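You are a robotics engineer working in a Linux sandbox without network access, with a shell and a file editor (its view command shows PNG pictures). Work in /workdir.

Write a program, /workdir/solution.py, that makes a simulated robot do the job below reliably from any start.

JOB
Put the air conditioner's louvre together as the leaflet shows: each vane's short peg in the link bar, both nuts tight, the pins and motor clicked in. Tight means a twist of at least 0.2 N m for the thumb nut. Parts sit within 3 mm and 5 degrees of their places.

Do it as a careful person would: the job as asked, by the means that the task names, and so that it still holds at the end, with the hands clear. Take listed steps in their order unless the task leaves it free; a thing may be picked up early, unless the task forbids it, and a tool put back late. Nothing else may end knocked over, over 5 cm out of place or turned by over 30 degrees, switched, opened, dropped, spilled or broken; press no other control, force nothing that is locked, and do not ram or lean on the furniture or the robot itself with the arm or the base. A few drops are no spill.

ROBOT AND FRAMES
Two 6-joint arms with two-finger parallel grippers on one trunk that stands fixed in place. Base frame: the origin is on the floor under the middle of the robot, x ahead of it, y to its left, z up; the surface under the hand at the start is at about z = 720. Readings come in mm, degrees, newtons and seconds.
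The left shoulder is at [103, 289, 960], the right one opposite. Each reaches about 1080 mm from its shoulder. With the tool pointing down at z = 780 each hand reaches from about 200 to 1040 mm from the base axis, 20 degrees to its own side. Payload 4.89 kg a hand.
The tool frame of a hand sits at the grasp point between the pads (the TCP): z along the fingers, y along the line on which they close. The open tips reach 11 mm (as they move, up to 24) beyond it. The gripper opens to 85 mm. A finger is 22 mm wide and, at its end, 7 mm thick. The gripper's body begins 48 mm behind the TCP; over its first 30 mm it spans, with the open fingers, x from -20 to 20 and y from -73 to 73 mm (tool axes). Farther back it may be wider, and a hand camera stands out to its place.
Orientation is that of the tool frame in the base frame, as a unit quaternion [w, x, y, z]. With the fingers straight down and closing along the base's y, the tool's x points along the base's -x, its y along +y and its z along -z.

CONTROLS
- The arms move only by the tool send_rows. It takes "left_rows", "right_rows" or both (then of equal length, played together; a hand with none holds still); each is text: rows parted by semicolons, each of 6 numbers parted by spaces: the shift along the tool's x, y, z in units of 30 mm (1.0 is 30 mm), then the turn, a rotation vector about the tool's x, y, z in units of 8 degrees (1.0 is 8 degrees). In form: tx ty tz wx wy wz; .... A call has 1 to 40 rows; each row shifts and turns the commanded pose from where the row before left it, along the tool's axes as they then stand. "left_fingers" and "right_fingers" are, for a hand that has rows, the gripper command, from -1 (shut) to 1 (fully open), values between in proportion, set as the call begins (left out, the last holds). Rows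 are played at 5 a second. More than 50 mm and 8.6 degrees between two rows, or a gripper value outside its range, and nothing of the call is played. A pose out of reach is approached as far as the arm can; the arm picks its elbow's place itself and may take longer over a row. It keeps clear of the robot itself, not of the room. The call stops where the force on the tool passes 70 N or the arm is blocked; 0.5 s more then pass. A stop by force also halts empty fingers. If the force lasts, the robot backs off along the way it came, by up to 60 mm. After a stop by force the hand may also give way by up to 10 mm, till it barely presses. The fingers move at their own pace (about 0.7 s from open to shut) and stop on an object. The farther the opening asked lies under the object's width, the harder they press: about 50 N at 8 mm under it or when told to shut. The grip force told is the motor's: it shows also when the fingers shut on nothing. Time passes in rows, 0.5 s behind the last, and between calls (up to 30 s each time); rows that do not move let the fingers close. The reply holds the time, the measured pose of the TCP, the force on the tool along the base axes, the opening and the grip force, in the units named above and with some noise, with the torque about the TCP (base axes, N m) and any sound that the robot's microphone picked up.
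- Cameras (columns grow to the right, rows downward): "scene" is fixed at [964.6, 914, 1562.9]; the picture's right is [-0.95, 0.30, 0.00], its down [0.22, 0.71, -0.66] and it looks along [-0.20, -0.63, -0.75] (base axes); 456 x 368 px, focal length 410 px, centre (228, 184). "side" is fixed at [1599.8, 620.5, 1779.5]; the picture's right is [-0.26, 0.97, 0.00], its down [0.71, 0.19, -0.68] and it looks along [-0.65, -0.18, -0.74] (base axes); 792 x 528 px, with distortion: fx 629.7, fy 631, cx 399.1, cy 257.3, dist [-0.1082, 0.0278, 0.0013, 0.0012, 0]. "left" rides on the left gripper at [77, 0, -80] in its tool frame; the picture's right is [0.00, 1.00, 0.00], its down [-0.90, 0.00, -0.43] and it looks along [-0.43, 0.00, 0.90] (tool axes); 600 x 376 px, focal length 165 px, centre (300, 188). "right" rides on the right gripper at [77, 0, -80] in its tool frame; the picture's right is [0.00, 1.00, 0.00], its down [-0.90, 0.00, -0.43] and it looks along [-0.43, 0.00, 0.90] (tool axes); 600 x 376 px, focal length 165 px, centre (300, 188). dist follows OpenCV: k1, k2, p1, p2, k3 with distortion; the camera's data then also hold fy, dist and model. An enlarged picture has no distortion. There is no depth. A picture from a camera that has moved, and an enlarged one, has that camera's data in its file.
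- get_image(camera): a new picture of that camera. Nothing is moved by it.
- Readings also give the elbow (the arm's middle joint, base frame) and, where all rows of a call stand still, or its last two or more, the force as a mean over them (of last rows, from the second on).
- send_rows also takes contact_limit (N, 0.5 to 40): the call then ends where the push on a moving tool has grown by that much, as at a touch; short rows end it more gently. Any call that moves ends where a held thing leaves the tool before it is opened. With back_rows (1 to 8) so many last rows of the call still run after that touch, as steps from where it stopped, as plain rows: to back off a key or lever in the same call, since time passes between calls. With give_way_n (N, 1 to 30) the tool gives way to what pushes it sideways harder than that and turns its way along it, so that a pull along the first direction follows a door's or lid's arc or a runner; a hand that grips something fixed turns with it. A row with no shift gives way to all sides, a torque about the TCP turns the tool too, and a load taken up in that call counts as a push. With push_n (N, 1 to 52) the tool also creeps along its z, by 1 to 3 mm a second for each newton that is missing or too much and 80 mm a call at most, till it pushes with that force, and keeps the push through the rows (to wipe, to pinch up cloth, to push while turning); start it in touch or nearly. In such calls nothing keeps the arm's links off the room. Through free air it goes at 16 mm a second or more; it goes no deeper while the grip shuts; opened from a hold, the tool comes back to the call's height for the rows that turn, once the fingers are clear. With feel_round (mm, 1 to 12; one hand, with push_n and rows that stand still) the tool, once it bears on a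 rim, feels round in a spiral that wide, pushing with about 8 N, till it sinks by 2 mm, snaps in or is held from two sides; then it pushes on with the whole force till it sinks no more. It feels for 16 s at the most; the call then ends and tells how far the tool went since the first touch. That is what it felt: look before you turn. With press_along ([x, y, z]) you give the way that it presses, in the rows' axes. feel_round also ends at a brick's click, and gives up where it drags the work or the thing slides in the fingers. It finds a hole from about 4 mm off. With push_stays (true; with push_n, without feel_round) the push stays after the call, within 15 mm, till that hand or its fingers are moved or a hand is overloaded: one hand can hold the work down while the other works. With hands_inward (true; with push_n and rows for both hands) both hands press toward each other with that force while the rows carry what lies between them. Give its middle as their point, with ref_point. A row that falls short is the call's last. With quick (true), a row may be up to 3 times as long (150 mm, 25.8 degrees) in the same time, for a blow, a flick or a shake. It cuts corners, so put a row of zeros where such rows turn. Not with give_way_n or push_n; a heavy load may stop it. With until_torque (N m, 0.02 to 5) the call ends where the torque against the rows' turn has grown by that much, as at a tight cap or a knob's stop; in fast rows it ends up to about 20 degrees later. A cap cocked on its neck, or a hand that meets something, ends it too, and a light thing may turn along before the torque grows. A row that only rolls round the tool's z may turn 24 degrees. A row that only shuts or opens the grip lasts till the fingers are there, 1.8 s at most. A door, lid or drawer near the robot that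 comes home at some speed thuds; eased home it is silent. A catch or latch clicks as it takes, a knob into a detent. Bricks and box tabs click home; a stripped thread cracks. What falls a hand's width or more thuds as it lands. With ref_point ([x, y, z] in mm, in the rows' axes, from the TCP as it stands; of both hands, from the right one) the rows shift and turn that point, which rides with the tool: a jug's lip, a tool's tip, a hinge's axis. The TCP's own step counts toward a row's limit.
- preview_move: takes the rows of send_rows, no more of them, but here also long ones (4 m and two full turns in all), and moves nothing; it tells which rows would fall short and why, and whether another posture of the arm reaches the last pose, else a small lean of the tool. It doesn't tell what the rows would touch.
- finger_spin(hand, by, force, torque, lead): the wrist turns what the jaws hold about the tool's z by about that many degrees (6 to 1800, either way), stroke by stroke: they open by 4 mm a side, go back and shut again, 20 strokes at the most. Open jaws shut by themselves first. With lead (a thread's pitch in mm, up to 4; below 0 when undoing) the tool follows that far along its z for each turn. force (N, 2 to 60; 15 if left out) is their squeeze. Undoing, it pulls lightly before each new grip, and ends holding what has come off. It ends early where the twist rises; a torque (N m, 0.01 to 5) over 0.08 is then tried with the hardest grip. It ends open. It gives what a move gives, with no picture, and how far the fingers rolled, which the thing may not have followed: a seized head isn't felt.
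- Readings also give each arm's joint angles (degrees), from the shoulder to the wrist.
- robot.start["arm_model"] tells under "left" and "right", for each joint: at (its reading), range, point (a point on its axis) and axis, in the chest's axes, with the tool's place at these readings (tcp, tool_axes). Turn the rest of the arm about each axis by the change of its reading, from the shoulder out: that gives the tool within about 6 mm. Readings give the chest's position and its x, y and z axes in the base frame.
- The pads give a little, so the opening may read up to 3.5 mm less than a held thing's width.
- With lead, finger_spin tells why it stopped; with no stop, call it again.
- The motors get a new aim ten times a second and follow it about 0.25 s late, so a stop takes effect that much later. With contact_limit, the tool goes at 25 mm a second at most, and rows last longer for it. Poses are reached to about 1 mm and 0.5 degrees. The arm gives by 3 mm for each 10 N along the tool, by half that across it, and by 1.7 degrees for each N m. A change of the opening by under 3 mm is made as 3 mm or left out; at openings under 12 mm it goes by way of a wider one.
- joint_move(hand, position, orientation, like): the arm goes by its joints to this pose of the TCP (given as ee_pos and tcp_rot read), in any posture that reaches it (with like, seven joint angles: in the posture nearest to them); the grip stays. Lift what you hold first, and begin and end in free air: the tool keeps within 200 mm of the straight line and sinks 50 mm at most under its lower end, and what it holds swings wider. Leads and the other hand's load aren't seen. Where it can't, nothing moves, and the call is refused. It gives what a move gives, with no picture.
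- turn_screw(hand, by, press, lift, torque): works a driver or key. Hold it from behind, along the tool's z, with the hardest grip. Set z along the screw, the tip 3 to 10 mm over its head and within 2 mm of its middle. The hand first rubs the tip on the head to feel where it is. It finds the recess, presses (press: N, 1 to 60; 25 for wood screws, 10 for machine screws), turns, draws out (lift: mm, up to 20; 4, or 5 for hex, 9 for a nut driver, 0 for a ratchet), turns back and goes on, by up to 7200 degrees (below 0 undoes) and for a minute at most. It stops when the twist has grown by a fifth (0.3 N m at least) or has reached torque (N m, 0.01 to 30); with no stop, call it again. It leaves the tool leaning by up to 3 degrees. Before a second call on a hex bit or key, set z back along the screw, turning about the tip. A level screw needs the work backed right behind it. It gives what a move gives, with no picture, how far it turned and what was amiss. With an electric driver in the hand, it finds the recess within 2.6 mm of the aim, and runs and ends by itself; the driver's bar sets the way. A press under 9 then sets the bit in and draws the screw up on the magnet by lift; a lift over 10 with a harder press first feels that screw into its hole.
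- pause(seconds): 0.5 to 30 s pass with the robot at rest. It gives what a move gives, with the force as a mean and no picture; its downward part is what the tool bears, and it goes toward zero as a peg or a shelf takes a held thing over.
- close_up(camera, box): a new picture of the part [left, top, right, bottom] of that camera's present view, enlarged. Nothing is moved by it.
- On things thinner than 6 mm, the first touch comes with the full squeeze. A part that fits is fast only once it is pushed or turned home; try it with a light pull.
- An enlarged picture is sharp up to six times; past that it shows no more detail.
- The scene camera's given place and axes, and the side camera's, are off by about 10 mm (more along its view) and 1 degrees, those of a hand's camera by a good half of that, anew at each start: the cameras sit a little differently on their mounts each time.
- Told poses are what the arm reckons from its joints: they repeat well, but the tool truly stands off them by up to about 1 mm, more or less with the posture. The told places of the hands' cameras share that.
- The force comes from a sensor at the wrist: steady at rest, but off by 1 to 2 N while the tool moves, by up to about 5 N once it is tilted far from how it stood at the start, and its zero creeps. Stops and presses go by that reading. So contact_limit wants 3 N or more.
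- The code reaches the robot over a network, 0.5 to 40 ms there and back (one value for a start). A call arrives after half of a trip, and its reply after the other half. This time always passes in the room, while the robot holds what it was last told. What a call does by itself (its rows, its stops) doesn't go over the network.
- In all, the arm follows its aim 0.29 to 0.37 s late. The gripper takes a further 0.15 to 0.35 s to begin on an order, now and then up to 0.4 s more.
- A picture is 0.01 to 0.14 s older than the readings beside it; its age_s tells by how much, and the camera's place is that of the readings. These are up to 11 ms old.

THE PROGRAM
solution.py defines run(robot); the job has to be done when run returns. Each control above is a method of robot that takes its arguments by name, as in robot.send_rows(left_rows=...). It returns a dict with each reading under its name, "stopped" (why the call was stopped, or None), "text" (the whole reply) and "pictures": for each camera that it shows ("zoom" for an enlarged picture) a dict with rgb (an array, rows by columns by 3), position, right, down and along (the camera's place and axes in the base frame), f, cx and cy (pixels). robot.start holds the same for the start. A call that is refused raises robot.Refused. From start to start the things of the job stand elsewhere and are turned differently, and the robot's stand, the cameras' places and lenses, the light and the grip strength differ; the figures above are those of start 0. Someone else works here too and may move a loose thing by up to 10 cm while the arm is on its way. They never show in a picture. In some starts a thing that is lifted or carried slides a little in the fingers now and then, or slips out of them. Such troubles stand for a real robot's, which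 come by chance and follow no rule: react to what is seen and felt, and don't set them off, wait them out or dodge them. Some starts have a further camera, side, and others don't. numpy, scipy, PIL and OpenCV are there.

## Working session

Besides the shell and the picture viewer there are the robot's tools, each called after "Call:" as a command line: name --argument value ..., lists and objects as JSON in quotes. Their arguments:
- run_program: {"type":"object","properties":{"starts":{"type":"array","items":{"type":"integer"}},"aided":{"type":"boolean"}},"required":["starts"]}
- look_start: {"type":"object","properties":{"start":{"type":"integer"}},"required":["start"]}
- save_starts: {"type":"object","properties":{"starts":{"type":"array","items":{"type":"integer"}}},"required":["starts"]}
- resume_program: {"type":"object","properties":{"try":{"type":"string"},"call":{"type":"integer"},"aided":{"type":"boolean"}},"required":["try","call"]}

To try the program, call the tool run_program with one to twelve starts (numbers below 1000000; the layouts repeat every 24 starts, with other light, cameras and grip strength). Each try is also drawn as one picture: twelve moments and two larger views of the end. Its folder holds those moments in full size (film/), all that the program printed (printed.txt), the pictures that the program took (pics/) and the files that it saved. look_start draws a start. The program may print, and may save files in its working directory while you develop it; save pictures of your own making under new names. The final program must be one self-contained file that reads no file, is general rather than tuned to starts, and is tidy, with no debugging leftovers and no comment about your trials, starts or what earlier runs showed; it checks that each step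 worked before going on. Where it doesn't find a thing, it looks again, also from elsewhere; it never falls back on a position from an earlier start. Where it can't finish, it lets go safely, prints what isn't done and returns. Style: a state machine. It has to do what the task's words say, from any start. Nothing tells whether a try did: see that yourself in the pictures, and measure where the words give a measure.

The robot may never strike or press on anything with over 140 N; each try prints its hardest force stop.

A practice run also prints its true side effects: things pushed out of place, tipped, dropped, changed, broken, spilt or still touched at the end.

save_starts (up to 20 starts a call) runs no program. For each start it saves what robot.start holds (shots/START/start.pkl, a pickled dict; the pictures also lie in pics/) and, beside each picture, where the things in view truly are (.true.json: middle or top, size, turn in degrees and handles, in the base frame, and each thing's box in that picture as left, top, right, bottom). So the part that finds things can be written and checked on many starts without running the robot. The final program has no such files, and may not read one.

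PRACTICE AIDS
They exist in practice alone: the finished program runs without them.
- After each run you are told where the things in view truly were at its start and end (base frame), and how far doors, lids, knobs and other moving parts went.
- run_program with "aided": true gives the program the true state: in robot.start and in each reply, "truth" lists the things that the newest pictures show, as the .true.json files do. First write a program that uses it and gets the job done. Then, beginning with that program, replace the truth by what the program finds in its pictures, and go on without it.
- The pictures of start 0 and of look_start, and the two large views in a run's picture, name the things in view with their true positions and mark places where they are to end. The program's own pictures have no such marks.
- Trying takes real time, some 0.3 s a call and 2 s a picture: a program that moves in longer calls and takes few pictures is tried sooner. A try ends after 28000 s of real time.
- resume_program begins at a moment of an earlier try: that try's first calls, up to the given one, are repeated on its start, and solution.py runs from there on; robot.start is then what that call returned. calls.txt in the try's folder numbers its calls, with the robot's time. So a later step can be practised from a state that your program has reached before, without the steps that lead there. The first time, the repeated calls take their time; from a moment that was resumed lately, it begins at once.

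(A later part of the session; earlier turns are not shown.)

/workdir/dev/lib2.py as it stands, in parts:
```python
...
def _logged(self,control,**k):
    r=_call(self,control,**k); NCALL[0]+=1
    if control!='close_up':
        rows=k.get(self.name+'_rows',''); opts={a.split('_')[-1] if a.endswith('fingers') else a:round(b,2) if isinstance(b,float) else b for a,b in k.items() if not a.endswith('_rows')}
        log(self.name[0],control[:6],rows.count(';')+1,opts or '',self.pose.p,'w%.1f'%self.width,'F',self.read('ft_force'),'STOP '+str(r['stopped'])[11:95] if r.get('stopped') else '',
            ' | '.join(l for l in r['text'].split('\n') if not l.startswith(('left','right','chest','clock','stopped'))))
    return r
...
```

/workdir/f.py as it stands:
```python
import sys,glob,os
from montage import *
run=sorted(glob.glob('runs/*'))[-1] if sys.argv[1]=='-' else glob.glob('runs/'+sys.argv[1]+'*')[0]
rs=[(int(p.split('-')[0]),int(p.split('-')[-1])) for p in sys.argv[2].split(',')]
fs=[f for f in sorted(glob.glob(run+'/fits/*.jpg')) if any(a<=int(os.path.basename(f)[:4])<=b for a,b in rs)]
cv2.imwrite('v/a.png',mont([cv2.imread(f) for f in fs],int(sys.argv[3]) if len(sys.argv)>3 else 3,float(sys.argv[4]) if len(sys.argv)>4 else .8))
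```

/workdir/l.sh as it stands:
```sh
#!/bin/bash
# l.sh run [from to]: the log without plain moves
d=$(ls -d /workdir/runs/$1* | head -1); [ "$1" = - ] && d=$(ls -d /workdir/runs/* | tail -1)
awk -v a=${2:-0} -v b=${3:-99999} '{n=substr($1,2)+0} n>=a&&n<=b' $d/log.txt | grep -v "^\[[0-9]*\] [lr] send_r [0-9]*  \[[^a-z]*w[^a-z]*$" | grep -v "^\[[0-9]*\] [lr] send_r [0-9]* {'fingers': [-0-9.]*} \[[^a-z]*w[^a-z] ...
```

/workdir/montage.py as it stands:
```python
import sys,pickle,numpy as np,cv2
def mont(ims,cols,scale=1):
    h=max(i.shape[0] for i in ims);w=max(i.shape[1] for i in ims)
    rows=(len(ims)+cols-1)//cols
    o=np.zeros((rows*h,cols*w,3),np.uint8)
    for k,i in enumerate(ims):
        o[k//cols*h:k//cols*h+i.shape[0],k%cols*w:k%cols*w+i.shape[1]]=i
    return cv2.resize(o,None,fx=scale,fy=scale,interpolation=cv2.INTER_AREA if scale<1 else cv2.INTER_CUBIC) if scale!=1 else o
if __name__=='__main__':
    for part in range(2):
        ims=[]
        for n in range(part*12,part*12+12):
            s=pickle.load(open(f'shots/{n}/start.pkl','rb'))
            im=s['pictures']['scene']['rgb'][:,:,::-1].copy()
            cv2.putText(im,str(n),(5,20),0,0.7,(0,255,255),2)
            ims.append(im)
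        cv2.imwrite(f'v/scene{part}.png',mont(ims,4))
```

```bash
cd /workdir && ./l.sh 021_start48 138 165; echo ....; ./l.sh 021_start48 250 325;  echo ....; ./l.sh 021_start48 392 410; grep -n "70 N\|passed\|STOP" runs/021_start48/log.txt | grep -v "changed by as much\|rose to the torque" | cut -c1-220
```

```text
[139] == check step 2 t290
[140] fit frame frame q0.99 d [0.6 0.18 -0.02] [0. -0. 0.02]
[140] fit fitted vane q0.93 d [-0.06 -0.21 -0.64] [-0.02 -0.09 -0.21]
[140] >>> Done: vane (3 of 18)
[140] == plan step 3 t290
[140] == choose step 3 t290
[144] inspected [831.19 429.38 735.18] vane 838,438,736/92 q83; vane 838,440,728/94 q70
[144] pick left grip4 slant 89 tips [-4. 4.8 59.5] lean 3 open 52 cost 41 [838.03 438.68 736.19] cpu 6.9
[144] == take step 3 t295
[146] fit pick_up vane q0.88 d [0.29 -0.18 -0.07] [-0.41 -1. -0.1 ]
[148] l send_r 10 {cl: 4.0} [836.2 428.5 755.1] w51.4 F [0.9 -1. 0.1] 
[151] >>> Setback: the fingers did not get hold of the vane
[151] == recover step 3 t317
[151] == plan step 3 t317
[151] == choose step 3 t317
[155] inspected [838.03 438.68 736.19] vane 841,438,735/92 q85; vane 838,440,729/92 q68; vane 940,419,739/84 q87
[155] pick left grip2 slant 89 tips [-6. -0.2 -12.8] lean 2 open 20 cost 41 [841.3 438.02 735.53] cpu 9.0
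[155] == take step 3 t322
[157] fit pick_up vane q0.95 d [0.15 0.89 -0.12] [-0.29 -0.26 -0.01]
[159] l send_r 10 {cl: 4.0} [872.2 493.8 756.8] w20.0 F [0.8 -1.8 0. ] 
[161] l send_r 5 {cl: 20} [872.3 493.8 777.2] w6.7 F [0.8 -1.6 -1. ] 
[163] fit locate_load vane q0.87 d [-0.56 -0.11 2.54] [-2.3 1.7 -0.2]
[163] == carry step 3 t346 left grip2 slant 88 tips [-3.9 -0. -13. ]
[165] fit locate_load vane q0.94 d [0.7 0.12 -1.4 ] [-0.74 -1.32 0.06]
....
[250] l send_r 5 {cl: 20} [942.6 349. 783.4] w14.8 F [0.2 -1.6 -1. ] 
[252] fit locate_load vane q0.98 d [-0.71 -0.5 0.64] [1.6 1.57 0.01]
[252] == carry step 5 t532 left grip1 slant 88 tips [-2.4 -1.9 124.3]
[254] fit locate_load vane q0.99 d [-0.54 -0.2 0.68] [0.16 0.08 -0.01]
[256] fit locate_load vane q0.89 d [1.41 -0.29 -3.59] [0.77 -0.9 -0.26]
[259] fit locate_load vane q0.92 d [0.16 0.02 1.84] [-2.16 1.94 0.29]
[261] fit locate_load vane q0.93 d [0.27 -0.09 -1.27] [-0.1 -2.3 -0.12]
[264] fit locate_load vane q0.93 d [-0.51 0.01 1.6 ] [-0.05 2.92 0.23]
[266] fit locate_load vane q0.91 d [0.42 -0.03 -1.74] [0.28 -2.69 -0.24]
[266] >>> Setback: the vane does not keep its place in the left hand
[266] == recover step 5 t559 left grip1 slant 89 tips [-4.8 -2.9 123.3]
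[268] r send_r 13 {cl: 5.0} [555.2 -109.1 896.7] w51.4 F [-0.8 -0.8 -0.3] 
[268] == carry step 5 t563 left grip1 slant 89 tips [-4.8 -2.9 123.3]
[271] fit locate_load vane q0.98 d [0.07 0.07 1.31] [0.08 2.78 0.2 ]
[273] fit locate_load vane q0.91 d [-0.06 -0.21 -1.28] [0.32 -2.81 -0.24]
[276] fit locate_load vane q0.97 d [-0.13 0.23 1.77] [-0.39 2.87 0.31]
[278] fit locate_load vane q0.91 d [0.24 -0.13 -2. ] [0.51 -2.86 -0.35]
[281] fit locate_load vane q0.96 d [-0.02 0.1 1.73] [-0.19 3.17 0.31]
[283] fit locate_load vane q0.91 d [0.45 -0.01 -0.94] [-0.61 -3.37 -0.17]
[283] >>> Setback: the vane does not keep its place in the left hand
[283] == recover step 5 t585 left grip1 slant 89 tips [-4.3 -2.6 123.1]
[285] r send_r 13 {cl: 5.0} [555.8 -108.7 896.2] w51.4 F [-0.3 -0.6 0.1] 
[285] == carry step 5 t590 left grip1 slant 89 tips [-4.3 -2.6 123.1]
[288] fit locate_load vane q0.97 d [-0.85 0.01 1.47] [-0.68 2.83 0.36]
[290] fit locate_load vane q0.87 d [0.93 0.11 -1.98] [0.92 -2.59 -0.33]
[293] fit locate_load vane q0.94 d [-2.47 0.13 4.09] [0.41 0.88 0.22]
[295] fit locate_load vane q0.86 d [2.23 -0.41 -3.97] [0.7 -0.86 -0.28]
[298] fit locate_load vane q0.93 d [-0.11 0.27 1.37] [-0.3 2.48 0.14]
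[300] fit locate_load vane q0.89 d [0.38 -0.25 -1.64] [0.18 -2.34 -0.17]
[300] >>> Setback: the vane does not keep its place in the left hand
[300] == recover step 5 t612 left grip1 slant 89 tips [-5.1 -2.8 123.1]
[302] r send_r 13 {cl: 5.0} [555.4 -107.6 898. ] w51.4 F [-0.6 -0.4 0.3] 
[302] == carry step 5 t617 left grip1 slant 89 tips [-5.1 -2.8 123.1]
[305] l send_r 13 {cl: 4.0} [335.1 -8.1 752.9] w14.8 F [0.8 -1.1 0.4] STOP row 13 touch; the comma 
[307] == plan step 5 t634
[307] == choose step 5 t634
[311] inspected [396.46 31.4 736.46] vane 393,35,732/89 q87; pin 457,-58,732/90 q90; pin 429,88,732/89 q86; pin 292,-7,728/90 q96; motor 398,-48,739/89 q73
[311] pick right grip3 slant 89 tips [-5. 4.8 24.5] lean 2 open 52 cost 28 [393.86 35.76 732.98] cpu 2.5
[311] == take step 5 t638
[314] fit pick_up vane q0.93 d [0.61 -1.03 -0.57] [-0.39 0.33 0.05]
[318] r send_r 10 {cl: 4.0} [417.9 47.6 750.4] w51.4 F [0. -0.5 1. ] 
[320] r send_r 4 {cl: 20} [417.7 47.3 770. ] w38.9 F [0.5 -0.2 0.1] 
[322] fit locate_load vane q0.86 d [-0.52 -0.3 0.8 ] [1.46 -0.76 0.01]
[322] == carry step 5 t662 right grip3 slant 90 tips [-3.8 4.6 24.3]
[324] fit locate_load vane q0.81 d [1.12 -0.26 -0.5 ] [-1.99 -0.66 -0.02]
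....
[395] inspected [1052.55 487.38 732.73] vane 1053,486,733/96 q93
[395] pick left grip2 slant 105 tips [10.3 2.6 -11.8] lean 8 open 20 cost 45 [1053.31 486.68 733.38] cpu 2.6
[395] == take step 7 t812
[397] fit pick_up vane q0.97 d [0.47 0.1 -0.03] [0.24 0.04 0.01]
[399] l send_r 10 {cl: 4.0} [991. 510.1 759.5] w19.6 F [0.5 -1. 0.6] STOP row 10 touch; the comma 
[400] >>> Setback: the fingers did not get down to the vane
[400] == recover step 7 t824
[400] == plan step 7 t824
[400] == choose step 7 t824
[404] inspected [1053.31 486.68 733.38] vane 1054,486,733/96 q92
[404] pick left grip3 slant 119 tips [3.3 4.8 24.7] lean 27 open 52 cost 50 [1054.39 486.54 733.04] cpu 2.7
[404] == take step 7 t827
[406] fit pick_up vane q0.97 d [0.42 0.11 -0.06] [-0.84 0.64 -0.01]
[408] l send_r 10 {cl: 4.0} [1023.4 504.5 753.7] w51.4 F [0.5 -0.8 0.9] 
[410] l send_r 5 {cl: 20} [1024.1 504.2 773.7] w38.9 F [1. -0.2 0.6] 
876:[678] l send_r 10 {'push_n': 52} [793.7 221.7 914.5] w0.0 F [ 0.1 -1.4  1.7] STOP row 5 (left hand): the force on the tool passed its limit at 70 N (the readings are  heard: snap | stops so far: 1, the hardest at 70 
877:[679] l send_r 3  [793.  222.1 923.1] w0.0 F [ 0.1 -2.1 -1.1]  stops so far: 1, the hardest at 70 N
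878:[680] l send_r 1 {'fingers': -0.06} [793.3 221.8 943.2] w40.0 F [ 0.  -2.2 -1.2]  stops so far: 1, the hardest at 70 N
885:[682] l send_r 14  [418.  458.8 998.5] w40.0 F [ 0.7 -1.7 -0.7]  stops so far: 1, the hardest at 70 N
886:[683] r send_r 8  [ 466.1 -209.3  908.9] w14.1 F [0.2 0.3 0.6]  stops so far: 1, the hardest at 70 N
887:[685] r send_r 5  [ 463.4 -278.8  865.9] w14.1 F [-2.1  0.9  0.7]  stops so far: 1, the hardest at 70 N
891:[687] r send_r 28 {'fingers': -0.69} [ 467.7 -142.1  800.9] w14.1 F [0.4 0.5 0.5]  stops so far: 1, the hardest at 70 N
893:[689] r send_r 3  [ 468.  -142.2  775. ] w14.1 F [0.6 0.9 0.8]  stops so far: 1, the hardest at 70 N
894:[690] r send_r 10 {'contact_limit': 4.0} [ 467.9 -142.2  751. ] w14.1 F [0.1 0.4 1.2]  stops so far: 1, the hardest at 70 N
895:[691] r send_r 4 {'fingers': -1.0} [ 467.9 -142.2  751. ] w5.9 F [-0.1  0.5  1.1]  stops so far: 1, the hardest at 70 N
896:[692] r send_r 5 {'contact_limit': 20} [ 467.7 -142.   771.4] w5.9 F [-0.5  0.5  0.3]  stops so far: 1, the hardest at 70 N
897:[693] r send_r 4  [ 467.2 -142.5  815.9] w5.9 F [-0.3  0.7  0.2]  stops so far: 1, the hardest at 70 N
900:[695] r send_r 30  [507.4 -56.3 802.2] w5.9 F [-2.4  1.6  1.3]  stops so far: 1, the hardest at 70 N
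902:[697] l send_r 16 {'fingers': -0.36} [507.   20.6 851.2] w26.6 F [ 0.  -0.6  0. ]  stops so far: 1, the hardest at 70 N
904:[699] l send_r 3  [507.1   2.5 833.5] w26.6 F [ 0.  -0.3  0.5]  stops so far: 1, the hardest at 70 N
905:[700] l send_r 10 {'contact_limit': 4.0} [507.3 -14.5 816.1] w26.6 F [ 0.7 -0.5  0.2]  stops so far: 1, the hardest at 70 N
906:[701] l send_r 4 {'fingers': -0.91} [507.4 -14.5 816.1] w14.1 F [ 0.9 -0.5  0.3]  stops so far: 1, the hardest at 70 N
907:[702] r send_r 4 {'fingers': -0.67} [507.3 -56.4 802.3] w14.1 F [-2.6  1.6  1.2]  stops so far: 1, the hardest at 70 N
908:[703] r send_r 6  [507.5 -91.3 837.9] w14.1 F [-2.   1.8  1.1]  stops so far: 1, the hardest at 70 N
909:[704] r send_r 12  [ 418.  -458.4  997.9] w14.1 F [0.7 0.8 0.8]  stops so far: 1, the hardest at 70 N
913:[706] l send_r 21  [736.9 260.7 947.9] w14.1 F [ 0.3 -1.9  0.2]  stops so far: 1, the hardest at 70 N
916:[708] l send_r 2  [737.2 260.7 929.6] w14.1 F [-0.1 -2.2 -0.5]  stops so far: 1, the hardest at 70 N
919:[710] l send_r 2  [737.3 260.8 925.5] w14.1 F [ 0.  -1.8 -1.1]  stops so far: 1, the hardest at 70 N
923:[713] l send_r 4 {'fingers': -0.48} [737.2 260.4 909.5] w22.6 F [-0.1 -2.1  0. ]  stops so far: 1, the hardest at 70 N
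924:[714] l send_r 5  [737.7 260.4 955.1] w22.6 F [-0.1 -2.5 -1.2]  stops so far: 1, the hardest at 70 N
929:[716] l send_r 2 {'fingers': -1.0} [738.  261.1 934.8] w0.0 F [-0.2 -2.  -0.4]  stops so far: 1, the hardest at 70 N
931:[718] l send_r 10 {'push_n': 52} [738.  261.2 914. ] w0.0 F [-10.4   0.   50.3]  heard: snap | stops so far: 1, the hardest at 70 N
932:[719] l send_r 3  [738.  261.2 914.2] w0.0 F [-6.5 -0.3 32.1]  stops so far: 1, the hardest at 70 N
933:[720] l send_r 1 {'fingers': -0.06} [738.2 260.9 918. ] w40.0 F [ 0.4 -1.7  0.1]  stops so far: 1, the hardest at 70 N
940:[722] l send_r 12  [417.2 457.3 997.4] w40.0 F [-0.2 -2.  -1.4]  stops so far: 1, the hardest at 70 N
941:[723] r send_r 11  [ 476.3 -118.4  907.9] w14.1 F [0.4 0.6 0.4]  stops so far: 1, the hardest at 70 N
942:[725] r send_r 5  [ 497.1 -186.1  866.3] w14.1 F [-0.8  0.3  1.6]  stops so far: 1, the hardest at 70 N
946:[727] r send_r 6 {'fingers': -0.55} [463.1 -70.3 801.2] w18.9 F [0.1 1.3 1.1]  stops so far: 1, the hardest at 70 N
948:[729] r send_r 3  [461.9 -70.1 775.3] w18.9 F [1.  1.1 1.2]  stops so far: 1, the hardest at 70 N
949:[730] r send_r 10 {'contact_limit': 4.0} [462.2 -69.9 751. ] w18.9 F [0.5 0.6 0.6]  stops so far: 1, the hardest at 70 N
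950:[731] r send_r 4 {'fingers': -1.0} [462.2 -69.9 751. ] w5.9 F [0.5 0.6 0. ]  stops so far: 1, the hardest at 70 N
951:[732] r send_r 4 {'contact_limit': 20} [462.  -69.2 770.9] w5.9 F [0.1 1.3 0.4]  stops so far: 1, the hardest at 70 N
952:[733] r send_r 4  [461.9 -69.4 815.4] w5.9 F [0.1 0.8 0.3]  stops so far: 1, the hardest at 70 N
955:[735] r send_r 9  [507.3 -57.3 800.8] w5.5 F [-1.9  1.4  1.6]  stops so far: 1, the hardest at 70 N
957:[737] l send_r 16 {'fingers': -0.36} [506.8  23.  851.9] w26.6 F [ 0.3 -0.6  0.5]  stops so far: 1, the hardest at 70 N
959:[739] l send_r 3  [506.9   4.5 834.5] w26.6 F [-0.2 -1.2  0.3]  stops so far: 1, the hardest at 70 N
960:[740] l send_r 10 {'contact_limit': 4.0} [506.8 -12.  817.9] w26.6 F [ 0.1 -0.6  1. ]  stops so far: 1, the hardest at 70 N
961:[741] l send_r 4 {'fingers': -0.91} [507.1 -11.9 817.8] w13.7 F [ 2.  -0.1  0.6]  stops so far: 1, the hardest at 70 N
962:[742] r send_r 4 {'fingers': -0.68} [507.1 -57.4 801. ] w14.1 F [-2.   1.2  1.6]  stops so far: 1, the hardest at 70 N
963:[743] r send_r 5  [507.2 -93.3 836.3] w14.1 F [-2.5  1.7  0.9]  stops so far: 1, the hardest at 70 N
964:[744] r send_r 12  [ 418.3 -458.1  999.1] w14.1 F [1.3 0.8 0.2]  stops so far: 1, the hardest at 70 N
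968:[746] l send_r 20  [710.6 280.5 949.4] w13.7 F [ 0.3 -1.4 -0.9]  stops so far: 1, the hardest at 70 N
971:[748] l send_r 2  [710.8 280.3 930.2] w13.7 F [ 0.4 -1.7  0.3]  stops so far: 1, the hardest at 70 N
974:[750] l send_r 2  [709.9 280.6 925.7] w13.7 F [ 0.7 -2.1 -0.6]  stops so far: 1, the hardest at 70 N
978:[753] l send_r 4 {'fingers': -0.49} [710.5 280.4 911.7] w21.5 F [ 1.  -2.1 -0.3]  stops so far: 1, the hardest at 70 N
979:[754] l send_r 5  [710.5 280.5 956.9] w21.5 F [ 0.3 -2.  -1.5]  stops so far: 1, the hardest at 70 N
984:[756] l send_r 2 {'fingers': -1.0} [709.4 280.5 935.9] w0.0 F [ 1.2 -1.6 -0.1]  stops so far: 1, the hardest at 70 N
986:[758] l send_r 10 {'push_n': 52} [710.  280.3 913.9] w0.0 F [-11.6  -0.7  53.3]  heard: snap | stops so far: 1, the hardest at 70 N
987:[759] l send_r 3  [710.3 280.4 913.6] w0.0 F [-5.8 -1.9 32.7]  stops so far: 1, the hardest at 70 N
988:[760] l send_r 1 {'fingers': -0.06} [710.5 280.4 917.9] w40.0 F [-0.2 -1.6 -1.4]  stops so far: 1, the hardest at 70 N
995:[762] l send_r 8  [582.9  96.1 908.5] w40.0 F [ 0.5 -1.4 -0.2]  stops so far: 1, the hardest at 70 N
996:[764] l send_r 8  [568.8   4.2 865.1] w40.0 F [-0.4 -1.9 -1.4]  stops so far: 1, the hardest at 70 N
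1000:[766] l send_r 32 {'fingers': -0.58} [552.  154.7 795.7] w18.1 F [ 0.4 -1.2  0.1]  stops so far: 1, the hardest at 70 N
1002:[768] l send_r 3  [549.3 144.3 771.2] w18.1 F [ 0.9 -0.8 -0.5]  stops so far: 1, the hardest at 70 N
1004:[770] l send_r 1  [546.5 134.9 750.8] w18.1 F [-0.1 -1.2  0.6]  stops so far: 1, the hardest at 70 N
1005:[771] l send_r 4 {'fingers': -0.91} [547.1 136.8 754. ] w0.0 F [-0.1  2.5 10.8]  stops so far: 1, the hardest at 70 N
1006:[772] l send_r 4 {'fingers': -0.58} [547.  137.  754.3] w18.1 F [ 0.8 -1.1  0.1]  stops so far: 1, the hardest at 70 N
1007:[773] l send_r 5  [553.8 155.  796. ] w18.1 F [-0.6 -1.9 -0.2]  stops so far: 1, the hardest at 70 N
1012:[774] l send_r 7  [492.7 180.6 908.5] w18.1 F [ 0.2 -2.2 -1.1]  stops so far: 1, the hardest at 70 N
1013:[776] l send_r 8  [529.1 111.1 917.5] w18.1 F [-0.1 -2.  -1.3]  stops so far: 1, the hardest at 70 N
1019:[778] l send_r 5 {'fingers': -0.18} [537.1 139.5 795.4] w34.8 F [ 0.5 -1.6 -0.8]  stops so far: 1, the hardest at 70 N
1021:[780] l send_r 3  [537.  137.6 769.8] w34.8 F [ 0.  -2.8 -0.6]  stops so far: 1, the hardest at 70 N
1023:[782] l send_r 5  [537.4 138.7 804.5] w34.8 F [ 0.1 -1.7 -1. ]  stops so far: 1, the hardest at 70 N
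1027:[783] l send_r 13  [417.9 459.8 998.1] w34.8 F [ 0.4 -3.  -0.4]  stops so far: 1, the hardest at 70 N
1028:[784] r send_r 5  [ 367.8 -311.3 1044.8] w14.1 F [ 0.1  0.8 -0.2]  stops so far: 1, the hardest at 70 N
1029:[786] r send_r 9  [ 649.2 -281.5 1044.9] w14.1 F [-0.6  1.1  0.1]  stops so far: 1, the hardest at 70 N
1030:[788] r send_r 9  [ 418.3 -458.1  997.9] w14.1 F [0.6 1.  0.5]  stops so far: 1, the hardest at 70 N
1031:[789] l send_r 9  [ 401.5  149.1 1044.7] w34.8 F [ 0.9 -2.3 -0.5]  stops so far: 1, the hardest at 70 N
1032:[791] l send_r 8  [ 659.9  185.6 1045.1] w34.8 F [ 0.5 -1.5  0. ]  stops so far: 1, the hardest at 70 N
1033:[793] l send_r 8  [ 898.7  255.4 1045.2] w34.8 F [ 0.7 -2.2 -0.1]  stops so far: 1, the hardest at 70 N
1034:[795] l send_r 9  [ 903.9  594.8 1044.9] w34.8 F [ 0.3 -2.6  0. ]  stops so far: 1, the hardest at 70 N
1035:[797] l send_r 9  [ 642.   543.8 1045. ] w34.8 F [ 0.8 -2.6 -1.1]  stops so far: 1, the hardest at 70 N
1036:[799] l send_r 8  [ 380.6  506.  1044.6] w34.8 F [ 0.9 -2.2 -0.1]  stops so far: 1, the hardest at 70 N
1040:[801] l send_r 13  [547.5 190.3 906.7] w34.8 F [ 0.  -1.5 -0.6]  stops so far: 1, the hardest at 70 N
1041:[803] l send_r 5  [524.6 112.6 916.9] w34.8 F [ 0.4 -2.4 -1.6]  stops so far: 1, the hardest at 70 N
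1047:[805] l send_r 4 {'fingers': -0.11} [527.2 121.3 797.7] w38.1 F [-0.1 -2.  -0.6]  stops so far: 1, the hardest at 70 N
1049:[807] l send_r 3  [530.2 126.7 772.6] w38.1 F [-0.8 -3.2 -0.3]  stops so far: 1, the hardest at 70 N
1051:[809] l send_r 5  [525.3 118.9 806.1] w38.1 F [-0.7 -2.9 -0.7]  stops so far: 1, the hardest at 70 N
1056:[810] l send_r 7  [527.3 193.6 906.9] w38.1 F [ 0.7 -1.6 -1.2]  stops so far: 1, the hardest at 70 N
1057:[812] l send_r 5  [533.1 111.5 916.7] w38.1 F [ 0.  -2.4 -0.6]  stops so far: 1, the hardest at 70 N
1063:[814] l send_r 7 {'fingers': -0.11} [544.  154.6 795.7] w38.1 F [-0.2 -1.7  0.5]  stops so far: 1, the hardest at 70 N
1065:[816] l send_r 3  [541.2 147.6 770.9] w38.1 F [ 0.2 -1.3 -0.8]  stops so far: 1, the hardest at 70 N
1066:[817] l send_r 10 {'contact_limit': 4.0} [539.  142.4 748.1] w38.1 F [ 0.9 -0.7  1. ]  stops so far: 1, the hardest at 70 N
1067:[818] l send_r 4 {'fingers': -0.51} [538.7 142.4 747.1] w30.7 F [-0.5 -2.5 -0.4]  stops so far: 1, the hardest at 70 N
1068:[819] l send_r 5 {'contact_limit': 20} [538.7 142.4 767.7] w30.7 F [-0.4 -1.7 -0.4]  stops so far: 1, the hardest at 70 N
1069:[820] l send_r 3  [538.8 142.4 812.1] w30.7 F [ 0.  -2.3 -1.1]  stops so far: 1, the hardest at 70 N
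1072:[822] l send_r 6  [489.6 121.4 804.1] w30.7 F [-0.3 -2.2 -0.7]  stops so far: 1, the hardest at 70 N
1074:[824] l send_r 4 {'fingers': -0.09} [489.5 121.3 754.1] w38.9 F [ 0.  -2.6 -0.2]  stops so far: 1, the hardest at 70 N
1075:[825] l send_r 6  [489.4 121.1 803.7] w38.9 F [ 0.7 -2.8 -0.7]  stops so far: 1, the hardest at 70 N
1078:[826] l send_r 5  [516.4 170.6 911.4] w38.9 F [-0.4 -2.4 -0.8]  stops so far: 1, the hardest at 70 N
1079:[828] l send_r 5  [468.9 104.5 920.7] w38.9 F [ 0.1 -2.6 -0.8]  stops so far: 1, the hardest at 70 N
1083:[830] l send_r 12  [417.8 458.8 998.8] w38.9 F [ 0.2 -2.5 -1.2]  stops so far: 1, the hardest at 70 N
1084:[831] r send_r 37 {'fingers': -0.55} [478.4 126.  801.4] w18.9 F [ 0.9  0.3 -0.2]  stops so far: 1, the hardest at 70 N
1086:[833] r send_r 3  [479.1 124.2 775.7] w18.9 F [0.  0.6 0.5]  stops so far: 1, the hardest at 70 N
1087:[834] r send_r 2  [478.  124.7 775.8] w18.9 F [0.1 1.  0.1]  stops so far: 1, the hardest at 70 N
1088:[835] r send_r 10 {'contact_limit': 4.0} [478.1 125.2 751.6] w18.9 F [0.7 0.  1. ]  stops so far: 1, the hardest at 70 N
1089:[836] r send_r 4 {'fingers': -1.0} [478.1 125.2 751.6] w5.9 F [1.  0.1 1.2]  stops so far: 1, the hardest at 70 N
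1090:[837] r send_r 5 {'contact_limit': 20} [478.3 124.9 771.3] w5.9 F [ 0.2  0.4 -0.1]  stops so far: 1, the hardest at 70 N
1091:[838] r send_r 4  [478.2 124.9 816.1] w5.9 F [ 0.1  0.5 -0.6]  stops so far: 1, the hardest at 70 N
1094:[840] r send_r 31  [508.4 -54.5 801.6] w5.9 F [-2.2  1.1  1. ]  stops so far: 1, the hardest at 70 N
1096:[842] l send_r 14 {'fingers': -0.36} [509.7  22.8 851. ] w26.6 F [-0.3 -1.  -0.1]  stops so far: 1, the hardest at 70 N
1098:[844] l send_r 2  [509.3   4.4 834.6] w26.6 F [-0.2 -1.3  0.3]  stops so far: 1, the hardest at 70 N
1099:[845] l send_r 10 {'contact_limit': 4.0} [508.2 -11.4 817. ] w26.6 F [ 0.  -0.7  1. ]  stops so far: 1, the hardest at 70 N
1100:[846] l send_r 4 {'fingers': -0.91} [508.5 -11.3 817. ] w13.7 F [ 1.1 -0.6  0.8]  stops so far: 1, the hardest at 70 N
1101:[847] r send_r 4 {'fingers': -0.67} [508.2 -54.4 801.7] w14.1 F [-2.5  1.3  0.7]  stops so far: 1, the hardest at 70 N
1102:[848] r send_r 5  [510.  -90.5 837.6] w14.1 F [-2.   1.4  1. ]  stops so far: 1, the hardest at 70 N
1103:[849] r send_r 12  [ 417.5 -458.6  998.1] w14.1 F [0.4 1.2 0. ]  stops so far: 1, the hardest at 70 N
1107:[851] l send_r 22  [682.3 301.1 949.9] w13.7 F [ 0.  -2.2 -0.8]  stops so far: 1, the hardest at 70 N
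1110:[853] l send_r 2  [682.7 301.1 931. ] w13.7 F [ 0.2 -2.3 -0.5]  stops so far: 1, the hardest at 70 N
1113:[855] l send_r 2  [683.6 300.5 927.1] w13.7 F [-0.5 -2.5 -0.6]  stops so far: 1, the hardest at 70 N
1117:[858] l send_r 4 {'fingers': -0.49} [683.1 300.6 912. ] w21.5 F [ 0.3 -2.7 -0.6]  stops so far: 1, the hardest at 70 N
1118:[859] l send_r 5  [682.6 300.8 956.9] w21.5 F [ 0.2 -2.3 -1.4]  stops so far: 1, the hardest at 70 N
1123:[861] l send_r 2 {'fingers': -1.0} [682.8 301.  934.3] w0.0 F [-0.1 -2.5 -0.1]  stops so far: 1, the hardest at 70 N
1125:[863] l send_r 10 {'push_n': 52} [683.6 301.1 913. ] w0.0 F [-11.5  -1.6  51. ]  heard: snap | stops so far: 1, the hardest at 70 N
1126:[864] l send_r 2  [683.4 301.1 913.2] w0.0 F [-4.8 -2.4 31.4]  stops so far: 1, the hardest at 70 N
1127:[865] l send_r 1 {'fingers': -0.06} [683.3 301.1 918.8] w40.0 F [ 0.  -2.8 -0.8]  stops so far: 1, the hardest at 70 N
1134:[867] l send_r 10  [418.4 459.7 997.8] w40.0 F [-0.3 -2.7 -0.7]  stops so far: 1, the hardest at 70 N
1135:[868] r send_r 11  [ 423.3 -106.9  917.1] w14.1 F [0.3 0.6 0.4]  stops so far: 1, the hardest at 70 N
1136:[870] r send_r 5  [ 451.9 -170.6  874.5] w14.1 F [-0.7  0.7  0.1]  stops so far: 1, the hardest at 70 N
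1140:[872] r send_r 7 {'fingers': -0.55} [400.6 -59.1 804.1] w18.9 F [0.1 0.4 0.2]  stops so far: 1, the hardest at 70 N
1142:[874] r send_r 3  [400.7 -58.9 778.3] w18.9 F [0.3 0.2 0.5]  stops so far: 1, the hardest at 70 N
1143:[875] r send_r 10 {'contact_limit': 4.0} [400.9 -59.4 754.9] w18.9 F [0.  1.1 0.7]  stops so far: 1, the hardest at 70 N
1144:[876] r send_r 4 {'fingers': -1.0} [400.9 -59.4 754.9] w5.5 F [-0.2  0.9  0.9]  stops so far: 1, the hardest at 70 N
1145:[877] r send_r 4 {'contact_limit': 20} [400.8 -59.2 774.5] w5.5 F [ 0.3  0.5 -0.2]  stops so far: 1, the hardest at 70 N
1146:[878] r send_r 3  [400.4 -59.7 818.6] w5.5 F [ 0.1  1.1 -0.9]  stops so far: 1, the hardest at 70 N
1149:[880] r send_r 9  [506.9 -55.4 802.4] w5.5 F [-2.1  1.1  1.1]  stops so far: 1, the hardest at 70 N
1151:[882] l send_r 17 {'fingers': -0.04} [506.6  19.2 853.9] w40.0 F [-0.8 -1.   0.5]  stops so far: 1, the hardest at 70 N
1153:[884] l send_r 3  [506.1   0.9 835.4] w40.0 F [-0.5 -1.3  0.8]  stops so far: 1, the hardest at 70 N
1154:[885] l send_r 10 {'contact_limit': 4.0} [506.7 -16.7 819.1] w40.0 F [-0.2 -1.4  0.8]  stops so far: 1, the hardest at 70 N
1155:[886] l send_r 4 {'fingers': -0.58} [506.7 -16.6 819. ] w27.8 F [-0.7 -1.4  0.7]  stops so far: 1, the hardest at 70 N
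1156:[887] r send_r 4 {'fingers': -0.68} [507.  -55.3 802.3] w14.1 F [-2.1  1.6  1.2]  stops so far: 1, the hardest at 70 N
1157:[888] r send_r 6  [507.4 -90.4 837.5] w14.1 F [-2.   1.7  1. ]  stops so far: 1, the hardest at 70 N
1158:[889] r send_r 12  [ 418.  -458.5  998.4] w14.1 F [0.3 1.1 0.4]  stops so far: 1, the hardest at 70 N
1162:[891] l send_r 21  [762.9 240.1 950.3] w27.8 F [ 0.2 -3.  -0.8]  stops so far: 1, the hardest at 70 N
1165:[893] l send_r 2  [764.3 241.2 930.8] w27.8 F [-0.5 -2.3 -0.8]  stops so far: 1, the hardest at 70 N
1168:[895] l send_r 2  [764.6 241.1 926.5] w27.8 F [-0.2 -2.6 -0.4]  stops so far: 1, the hardest at 70 N
1169:[896] l send_r 13 {'contact_limit': 12} [764.3 241.4 906. ] w27.8 F [-0.8 -2.7  7.3]  stops so far: 1, the hardest at 70 N
1172:[898] l send_r 4 {'fingers': -0.16} [764.2 241.4 906.1] w36.3 F [ 0.4 -3.  -0.5]  stops so far: 1, the hardest at 70 N
1173:[899] l send_r 5  [764.2 241.4 947.1] w36.3 F [-0.1 -2.9 -0.5]  stops so far: 1, the hardest at 70 N
1178:[901] l send_r 2 {'fingers': -1.0} [765.3 240.8 938.6] w0.0 F [ 0.4 -2.8 -0.4]  stops so far: 1, the hardest at 70 N
1180:[903] l send_r 10 {'push_n': 52} [764.8 241.  921.2] w0.0 F [-13.1   0.5  50.6]  heard: snap | stops so far: 1, the hardest at 70 N
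1181:[904] l send_r 2  [766.1 241.3 921.3] w0.0 F [-5.8  1.2 32.8]  stops so far: 1, the hardest at 70 N
1182:[905] l send_r 1 {'fingers': -0.06} [765.6 241.  925. ] w40.0 F [ 0.1 -2.8 -0.9]  stops so far: 1, the hardest at 70 N
1189:[907] l send_r 13  [417.7 458.4 996.9] w40.0 F [ 0.7 -2.5 -0.1]  stops so far: 1, the hardest at 70 N
```

```bash
cd /workdir && sed -i 's/ | stops so far.*//; s/stops so far.*//' runs/021_*/log.txt && sed -i "s/'clock','stopped')/'clock','stopped','stops so')/" dev/lib2.py && ./l.sh 021_start50 494 510; echo ....; ./l.sh 021_start50 726 760 | grep -v "fit locate\|== rec\|== plan\|== choose";  echo ....; ./l.sh 021_start50 824 893 | grep -v "== rec\|== plan\|== choose" | cut -c1-200
```

```text
[494] fit locate_load pin q0.96 d [0.29 0. -0.2 ] [0.05 -0.07 0. ]
[494] == carry step 12 t1318 right grip0 slant 0 tips [0.2 -0. 1.8]
[494] == fit step 12 t1318 right grip0 slant 0 tips [0.2 -0. 1.8]
[496] fit locate_load pin q0.98 d [-0.04 0.02 0.05] [0.06 -0.09 0.04]
[496] fit frame frame q0.95 d [0.03 0.04 0.18] [-0.01 0. 0.01]
[498] fit locate_load pin q0.84 d [3.51 0.08 -3.28] [0.46 -29.95 0.24]
[498] fit frame frame q0.93 d [0.1 -0.17 -0.04] [-0.01 0. 0.02]
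[501] >>> Setback: the right hand falls short
[501] == recover step 12 t1330 right grip0 slant 30 tips [-1.9 -0. -1.8]
[501] == carry step 12 t1330 right grip0 slant 30 tips [-1.9 -0. -1.8]
[501] == carry step 12 t1330 right grip0 slant 30 tips [-1.9 -0. -1.8]
[503] r send_r 13 {cl: 4.0} [553.1 60.2 764.7] w13.9 F [1.6 1.9 0.2] STOP row 12 touch; the comm 
[505] == plan step 12 t1344
[505] == choose step 12 t1344
[510] inspected [346.05 45.02 727.34] pin 438,-9,731/90 q95; pin 346,44,727/88 q88
[510] pick left grip0 slant 89 tips [4. -0.1 6. ] lean 0 open 27 cost 29 [438.81 -9.07 731.47] cpu 4.8
[510] == take step 12 t1354
....
[729] inspected [608.54 54.78 727.39] pin 608,54,727/91 q88
[729] pick none cpu 18.5
[729] == make_room step 16 t1829
[729] pick left grip2 slant 90 tips [5. 7.5 -3.4] lean 1 open 38 cost 37 [608.39 54.93 727.25] cpu 11.0
[729] == take step 16 t1829
[731] fit pick_up pin q0.96 d [-0.01 -0.05 0.08] [-0.33 0.09 -0.19]
[733] l send_r 10 {cl: 4.0} [614.4 60.4 752.9] w38.1 F [0.6 0.2 0.3] STOP row 10 touch; the comma 
[734] >>> Setback: the fingers did not get down to the pin
[738] inspected [608.39 54.93 727.25] pin 608,55,726/90 q86
[738] pick none cpu 18.9
[738] == make_room step 16 t1870
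[738] pick left grip2 slant 89 tips [2.9 8.5 -3.4] lean 14 open 38 cost 43 [608.45 55.15 726.89] cpu 11.0
[738] == take step 16 t1870
[740] fit pick_up pin q0.94 d [-0.2 -0.17 0.11] [-0.53 -0.01 -0.52]
[742] l send_r 10 {cl: 4.0} [610.7 54.1 756.6] w38.1 F [0.4 -0.7 2. ] STOP row 8 touch; the comman 
[743] >>> Setback: the fingers did not get down to the pin
[747] inspected [608.45 55.15 726.89] pin 608,54,726/90 q85
[747] pick none cpu 20.7
[747] == make_room step 16 t1910
[747] pick left grip2 slant 89 tips [-1. 9.8 -3.4] lean 30 open 38 cost 54 [608.54 54.83 727. ] cpu 11.1
[747] == take step 16 t1910
[749] fit pick_up pin q0.86 d [-0.09 -0.1 -0.04] [-0.27 0. -0.16]
[751] l send_r 10 {cl: 4.0} [607.6 47.6 757. ] w38.1 F [0.4 -1. 2.7] STOP row 8 touch; the comman 
[752] >>> Setback: the fingers did not get down to the pin
[752] == survey step 16 t1946
....
[824] == check step 16 t2108
[825] fit frame frame q0.94 d [0.48 0.21 0. ] [-0.01 -0. -0.04]
[825] fit fitted pin q0.96 d [-0.29 -0.08 -0.2 ] [-0.82 -0.07 0. ]
[825] >>> Done: pin (17 of 18)
[830] inspected [1022.19 121.12 738.1 ] motor 1000,113,752/18 q52
[830] pick none cpu 0.9
[830] == make_room step 17 t2120
[830] pick none cpu 0.8
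[830] >>> Setback: no hand gets at the motor
[834] inspected [1000.56 113.26 752.96] motor 985,114,732/11 q48
[834] pick none cpu 0.9
[834] == make_room step 17 t2128
[834] pick none cpu 0.9
[834] >>> Setback: no hand gets at the motor
[838] inspected [985.98 114.07 732.03] motor 995,112,753/13 q58
[838] pick none cpu 0.9
[838] == make_room step 17 t2134
[838] pick none cpu 1.1
[838] >>> Setback: no hand gets at the motor
[838] == survey step 17 t2134
[856] survey frame [693.7 154.83 744.26] -66.9 frame 693,154,810/0 q94; tray 507,-35,729/0 q76; tray 942,390,727/0 q75; motor 994,112,753/11 q71
[856] >>> Setback: the left arm has no clear way
[856] >>> Setback: the left arm has no clear way
[856] >>> Setback: the left arm has no clear way
[856] == survey step 17 t2162
[874] survey frame [693.5 154.53 744.25] -66.8 frame 693,154,810/0 q88; tray 507,-35,729/0 q72; tray 942,390,727/0 q73; motor 994,114,755/17 q68
[874] >>> Setback: the left arm has no clear way
[874] >>> Setback: the left arm has no clear way
[874] >>> Setback: the left arm has no clear way
[874] == survey step 17 t2200
[892] survey frame [693.51 154.81 744.23] -66.9 frame 693,154,810/0 q93; tray 507,-35,729/0 q71; tray 942,390,727/0 q74; motor 994,114,756/15 q72
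[892] >>> Setback: the left arm has no clear way
[892] >>> Setback: the left arm has no clear way
[892] == give_up step 17 t2240
[893] >>> Not done: motor
[893] wall 4152 cpu 503
```

```bash
cd /workdir && ./l.sh 021_start50 0 30 | grep survey; ./l.sh 021_start50 | grep "inspected.*motor\|survey frame" | cut -c1-250; python3 f.py 021_start50 496-498,729-731,749,830 4 0.6; ./l.sh 021_start50 489 494; grep "^\[\(497\|499\|50[01]\)\]" runs/021_start50/log.txt | cut -c1-200
```

```text
[6] == survey step 0 t3
[24] survey frame [694.64 154. 744. ] -66.4 frame 694,154,807/0 q95; tray 507,-35,729/0 q71; tray 941,390,727/0 q69; bar 523,-21,747/0 q85; vane 868,261,732/93 q87; vane 947,482,742/87 q87; vane 775,336,725/89 q85; vane 881,487,730/89 q64; vane 810,411,734/88 
[24] survey frame [694.64 154. 744. ] -66.4 frame 694,154,807/0 q95; tray 507,-35,729/0 q71; tray 941,390,727/0 q69; bar 523,-21,747/0 q85; vane 868,261,732/93 q87; vane 947,482,742/87 q87; vane 775,336,725/89 q85; vane 881,487,730/89 q64; vane 810,4
[29] inspected [523.28 -21.39 747.17] bar 523,-20,746/0 q98; rail 569,25,740/1 q92; pin 608,55,726/87 q73; pin 492,-33,730/90 q90; motor 505,-81,740/0 q73
[565] inspected [492.12 -33.4 730.79] pin 489,-34,731/89 q94; motor 505,-80,740/0 q74; pin 608,55,727/89 q75
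[770] survey frame [693.44 154.74 743.9 ] -66.8 frame 693,154,809/0 q95; tray 507,-36,729/0 q73; tray 942,390,727/0 q75; pin 608,55,726/90 q92; motor 1022,121,738/6 q71
[830] inspected [1022.19 121.12 738.1 ] motor 1000,113,752/18 q52
[834] inspected [1000.56 113.26 752.96] motor 985,114,732/11 q48
[838] inspected [985.98 114.07 732.03] motor 995,112,753/13 q58
[856] survey frame [693.7 154.83 744.26] -66.9 frame 693,154,810/0 q94; tray 507,-35,729/0 q76; tray 942,390,727/0 q75; motor 994,112,753/11 q71
[874] survey frame [693.5 154.53 744.25] -66.8 frame 693,154,810/0 q88; tray 507,-35,729/0 q72; tray 942,390,727/0 q73; motor 994,114,755/17 q68
[892] survey frame [693.51 154.81 744.23] -66.9 frame 693,154,810/0 q93; tray 507,-35,729/0 q71; tray 942,390,727/0 q74; motor 994,114,756/15 q72
[489] r send_r 10 {cl: 4.0} [507.2 -58.7 817.6] w26.7 F [-3.1 -1.1 1. ] 
[494] fit locate_load pin q0.96 d [0.29 0. -0.2 ] [0.05 -0.07 0. ]
[494] == carry step 12 t1318 right grip0 slant 0 tips [0.2 -0. 1.8]
[494] == fit step 12 t1318 right grip0 slant 0 tips [0.2 -0. 1.8]
[497] r send_r 2  [667.1 217.8 929.8] w13.9 F [0.4 0.3 0. ]  
[499] r send_r 5  [663.8 220.2 924.7] w13.9 F [ 0.5  0.9 -0.6]  
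[500] r send_r 4  [663.6 219.2 925. ] w13.9 F [ 1.1  0.5 -0.1]  
[501] r send_r 4  [662.1 218.5 924.3] w13.9 F [2.  1.2 0.4]  
[501] >>> Setback: the right hand falls short
[501] == recover step 12 t1330 right grip0 slant 30 tips [-1.9 -0.  -1.8]
[501] == carry step 12 t1330 right grip0 slant 30 tips [-1.9 -0.  -1.8]
[501] == carry step 12 t1330 right grip0 slant 30 tips [-1.9 -0.  -1.8]
```

View /workdir/v/a.png

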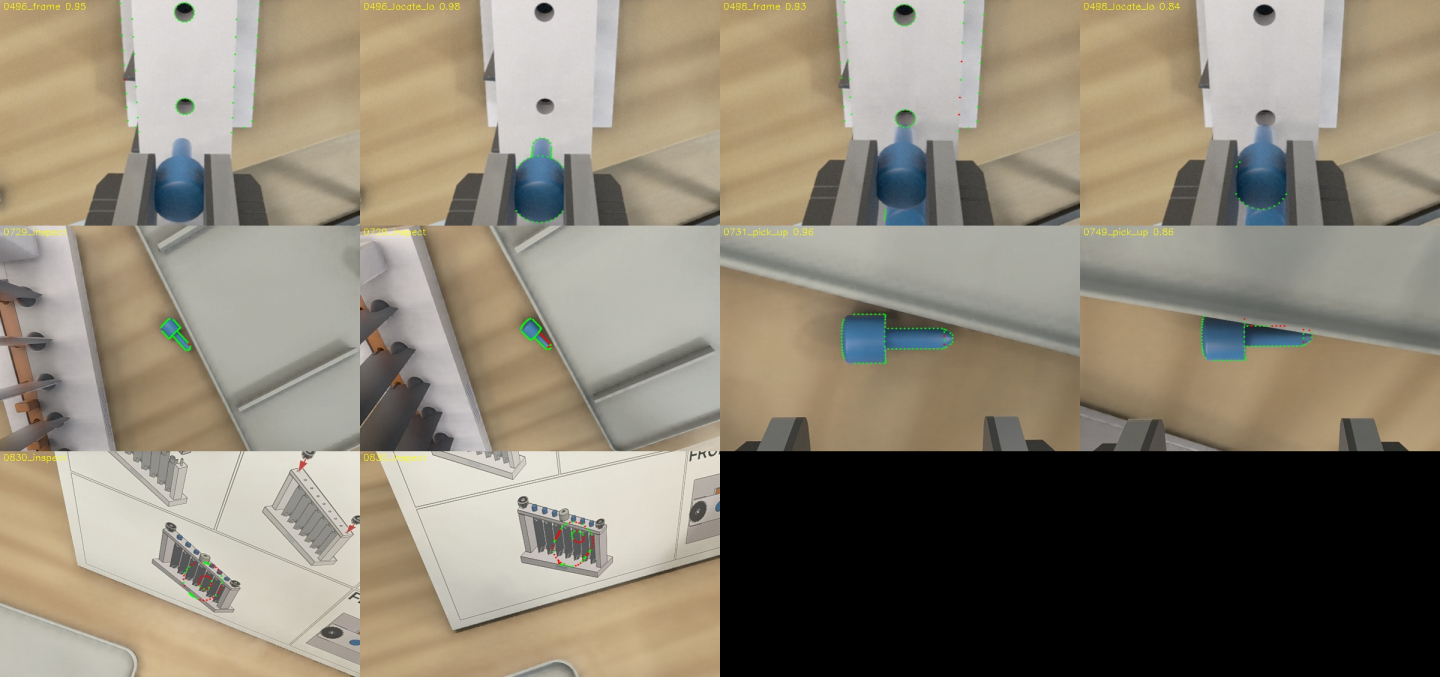

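```bash
cd /workdir && ./l.sh 021_start50 770 800 | grep -v "== rec\|== plan\|== choose" | cut -c1-200; echo; ./l.sh 021_start53 24 62 | cut -c1-300;  grep "^\[\(3[5-9]\|4[0-2]\)\] [lr]" runs/021_start53/log.txt | cut -c1-260; python3 f.py 021_start53 29-42 4 0.6
```

```text
[770] survey frame [693.44 154.74 743.9 ] -66.8 frame 693,154,809/0 q95; tray 507,-36,729/0 q73; tray 942,390,727/0 q75; pin 608,55,726/90 q92; motor 1022,121,738/6 q71
[774] inspected [608.16 55.03 727. ] pin 608,54,726/89 q84
[774] pick none cpu 17.8
[774] == make_room step 16 t1992
[774] pick left grip2 slant 90 tips [4. 7.5 -3.4] lean 0 open 38 cost 60 [608.49 54.98 726.87] cpu 10.6
[774] == take step 16 t1992
[776] fit pick_up pin q0.97 d [0.16 -0.29 0.13] [-0.44 0.56 -0.02]
[778] l send_r 10 {cl: 4.0} [614.7 59.9 746.9] w38.1 F [0.1 0.6 1. ] 
[780] l send_r 5 {cl: 20} [614.5 60.1 767.1] w30.7 F [0. -0.2 0.8] 
[782] fit locate_load pin q0.96 d [0.3 -0.28 -0.08] [1.18 0.2 0.13]
[782] == carry step 16 t2032 left grip2 slant 89 tips [3.9 8.1 -3.3]
[784] l send_r 13 {cl: 4.0} [577.1 32.2 751.3] w30.7 F [-0.2 -0.1 3. ] 
[790] inspected [568.84 30.5 731.35] pin 569,31,730/91 q95
[790] pick left grip1 slant 89 tips [4. 0.1 -12.8] lean 1 open 19 cost 26 [569.29 31.01 730.78] cpu 2.5
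[790] == take step 16 t2045
[792] fit pick_up pin q0.96 d [0.28 -0.18 -0.01] [-0.31 -0.43 -0.48]
[794] l send_r 10 {cl: 4.0} [566.6 36.7 751.7] w18.9 F [0. 0.2 1. ] 
[796] l send_r 4 {cl: 20} [566.3 36.5 771.8] w5.9 F [0.1 0.1 0.5] 
[798] fit locate_load pin q0.97 d [0.42 -0.2 -0.65] [0.28 0.86 -0.47]
[798] == carry step 16 t2059 left grip1 slant 88 tips [4.6 0.1 -13.6]
[800] fit locate_load pin q0.98 d [-0.03 -0.02 0.09] [0.05 0.09 0.1 ]

[24] survey frame [620.57 36.34 744. ] 90.8 frame 620,36,807/0 q54; tray 632,-317,729/0 q78; tray 631,319,726/0 q74; bar 633,-295,745/1 q96; vane 683,440,733/92 q90; vane 587,436,732/92 q86; vane 620,338,731/90 q83; vane 676,265,737/97 q75; vane 235,436,738/93
[24] == plan step 0 t29
[24] == choose step 0 t29
[29] inspected [633.86 -295.62 746. ] rail 668,-230,740/0 q91; pin 717,-371,730/89 q98; motor 632,-348,737/90 q61; bar 634,-295,746/0 q93; pin 697,-403,730/90 q98
[29] pick right grip0 slant 0 tips [0. 0. 5.7] lean 0 open 55 cost 18 [634.23 -295.35 746.58] cpu 0.7
[29] == take step 0 t53
[31] fit pick_up link bar q0.95 d [0.17 0.42 -0.41] [0.02 0.09 0. ]
[33] r send_r 10 {cl: 4.0} [634.5 -294.6 769.4] w55.1 F [0. 0. 1.] 
[35] r send_r 4 {cl: 20} [634.5 -294.7 789.5] w42.2 F [0.2 0.1 -0.4] 
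[37] fit locate_load link bar q0.93 d [-0.09 -0.03 -0.14] [-0.16 0.31 -0.04]
[37] == carry step 0 t71 right grip0 slant 0 tips [-0.1 -0.2 5.8]
[37] == fit step 0 t71 right grip0 slant 0 tips [-0.1 -0.2 5.8]
[39] fit locate_load link bar q0.94 d [0.04 -0.07 0.08] [-0.07 -0.53 -0.04]
[39] fit frame frame q0.58 d [0.75 -1.64 -0.26] [-0. -0. -0.03]
[40] r send_r 7 [600.5 36. 816.3] w35.3 F [-0.3 -0.2 1.1] STOP row 5 the held thing left the tool; the commanded pose is now the meas 
[40] >>> Setback: the right hand was held up: stopped in row 5 the held thing left the tool; the commanded pose is now the measured one
[40] == recover step 0 t77 right grip0 slant 0 tips [-0.2 -0.2 5.9]
[40] == survey step 0 t77
[57] survey frame [621.44 1.94 743.73] 90.9 frame 621,1,806/0 q85; tray 633,-317,729/0 q82; tray 631,319,726/0 q65; vane 683,440,734/91 q89; vane 587,436,734/92 q89; vane 560,271,739/80 q84; vane 677,264,739/95 q83; vane 621,338,732/90 q80; vane 652,215,733/91
[57] == plan step 0 t100
[57] >>> Setback: no link bar is in sight
[57] == recover step 0 t100
[57] == survey step 0 t100
[35] r send_r 4 {'contact_limit': 20} [ 634.5 -294.7  789.5] w42.2 F [ 0.2  0.1 -0.4]  
[36] r send_r 3  [ 634.9 -294.5  834.8] w42.2 F [ 0.   0.  -0.1]  
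[38] r send_r 17  [601.9  36.1 930.2] w42.2 F [-0.2 -0.2  0.3]  
[40] r send_r 7  [600.5  36.  816.3] w35.3 F [-0.3 -0.2  1.1] STOP row 5 (right hand): the held thing left the tool; the commanded pose is now the meas 
[41] r send_r 12  [ 446.2 -235.  1044.9] w35.3 F [-0.1  0.1  0.4]  
```

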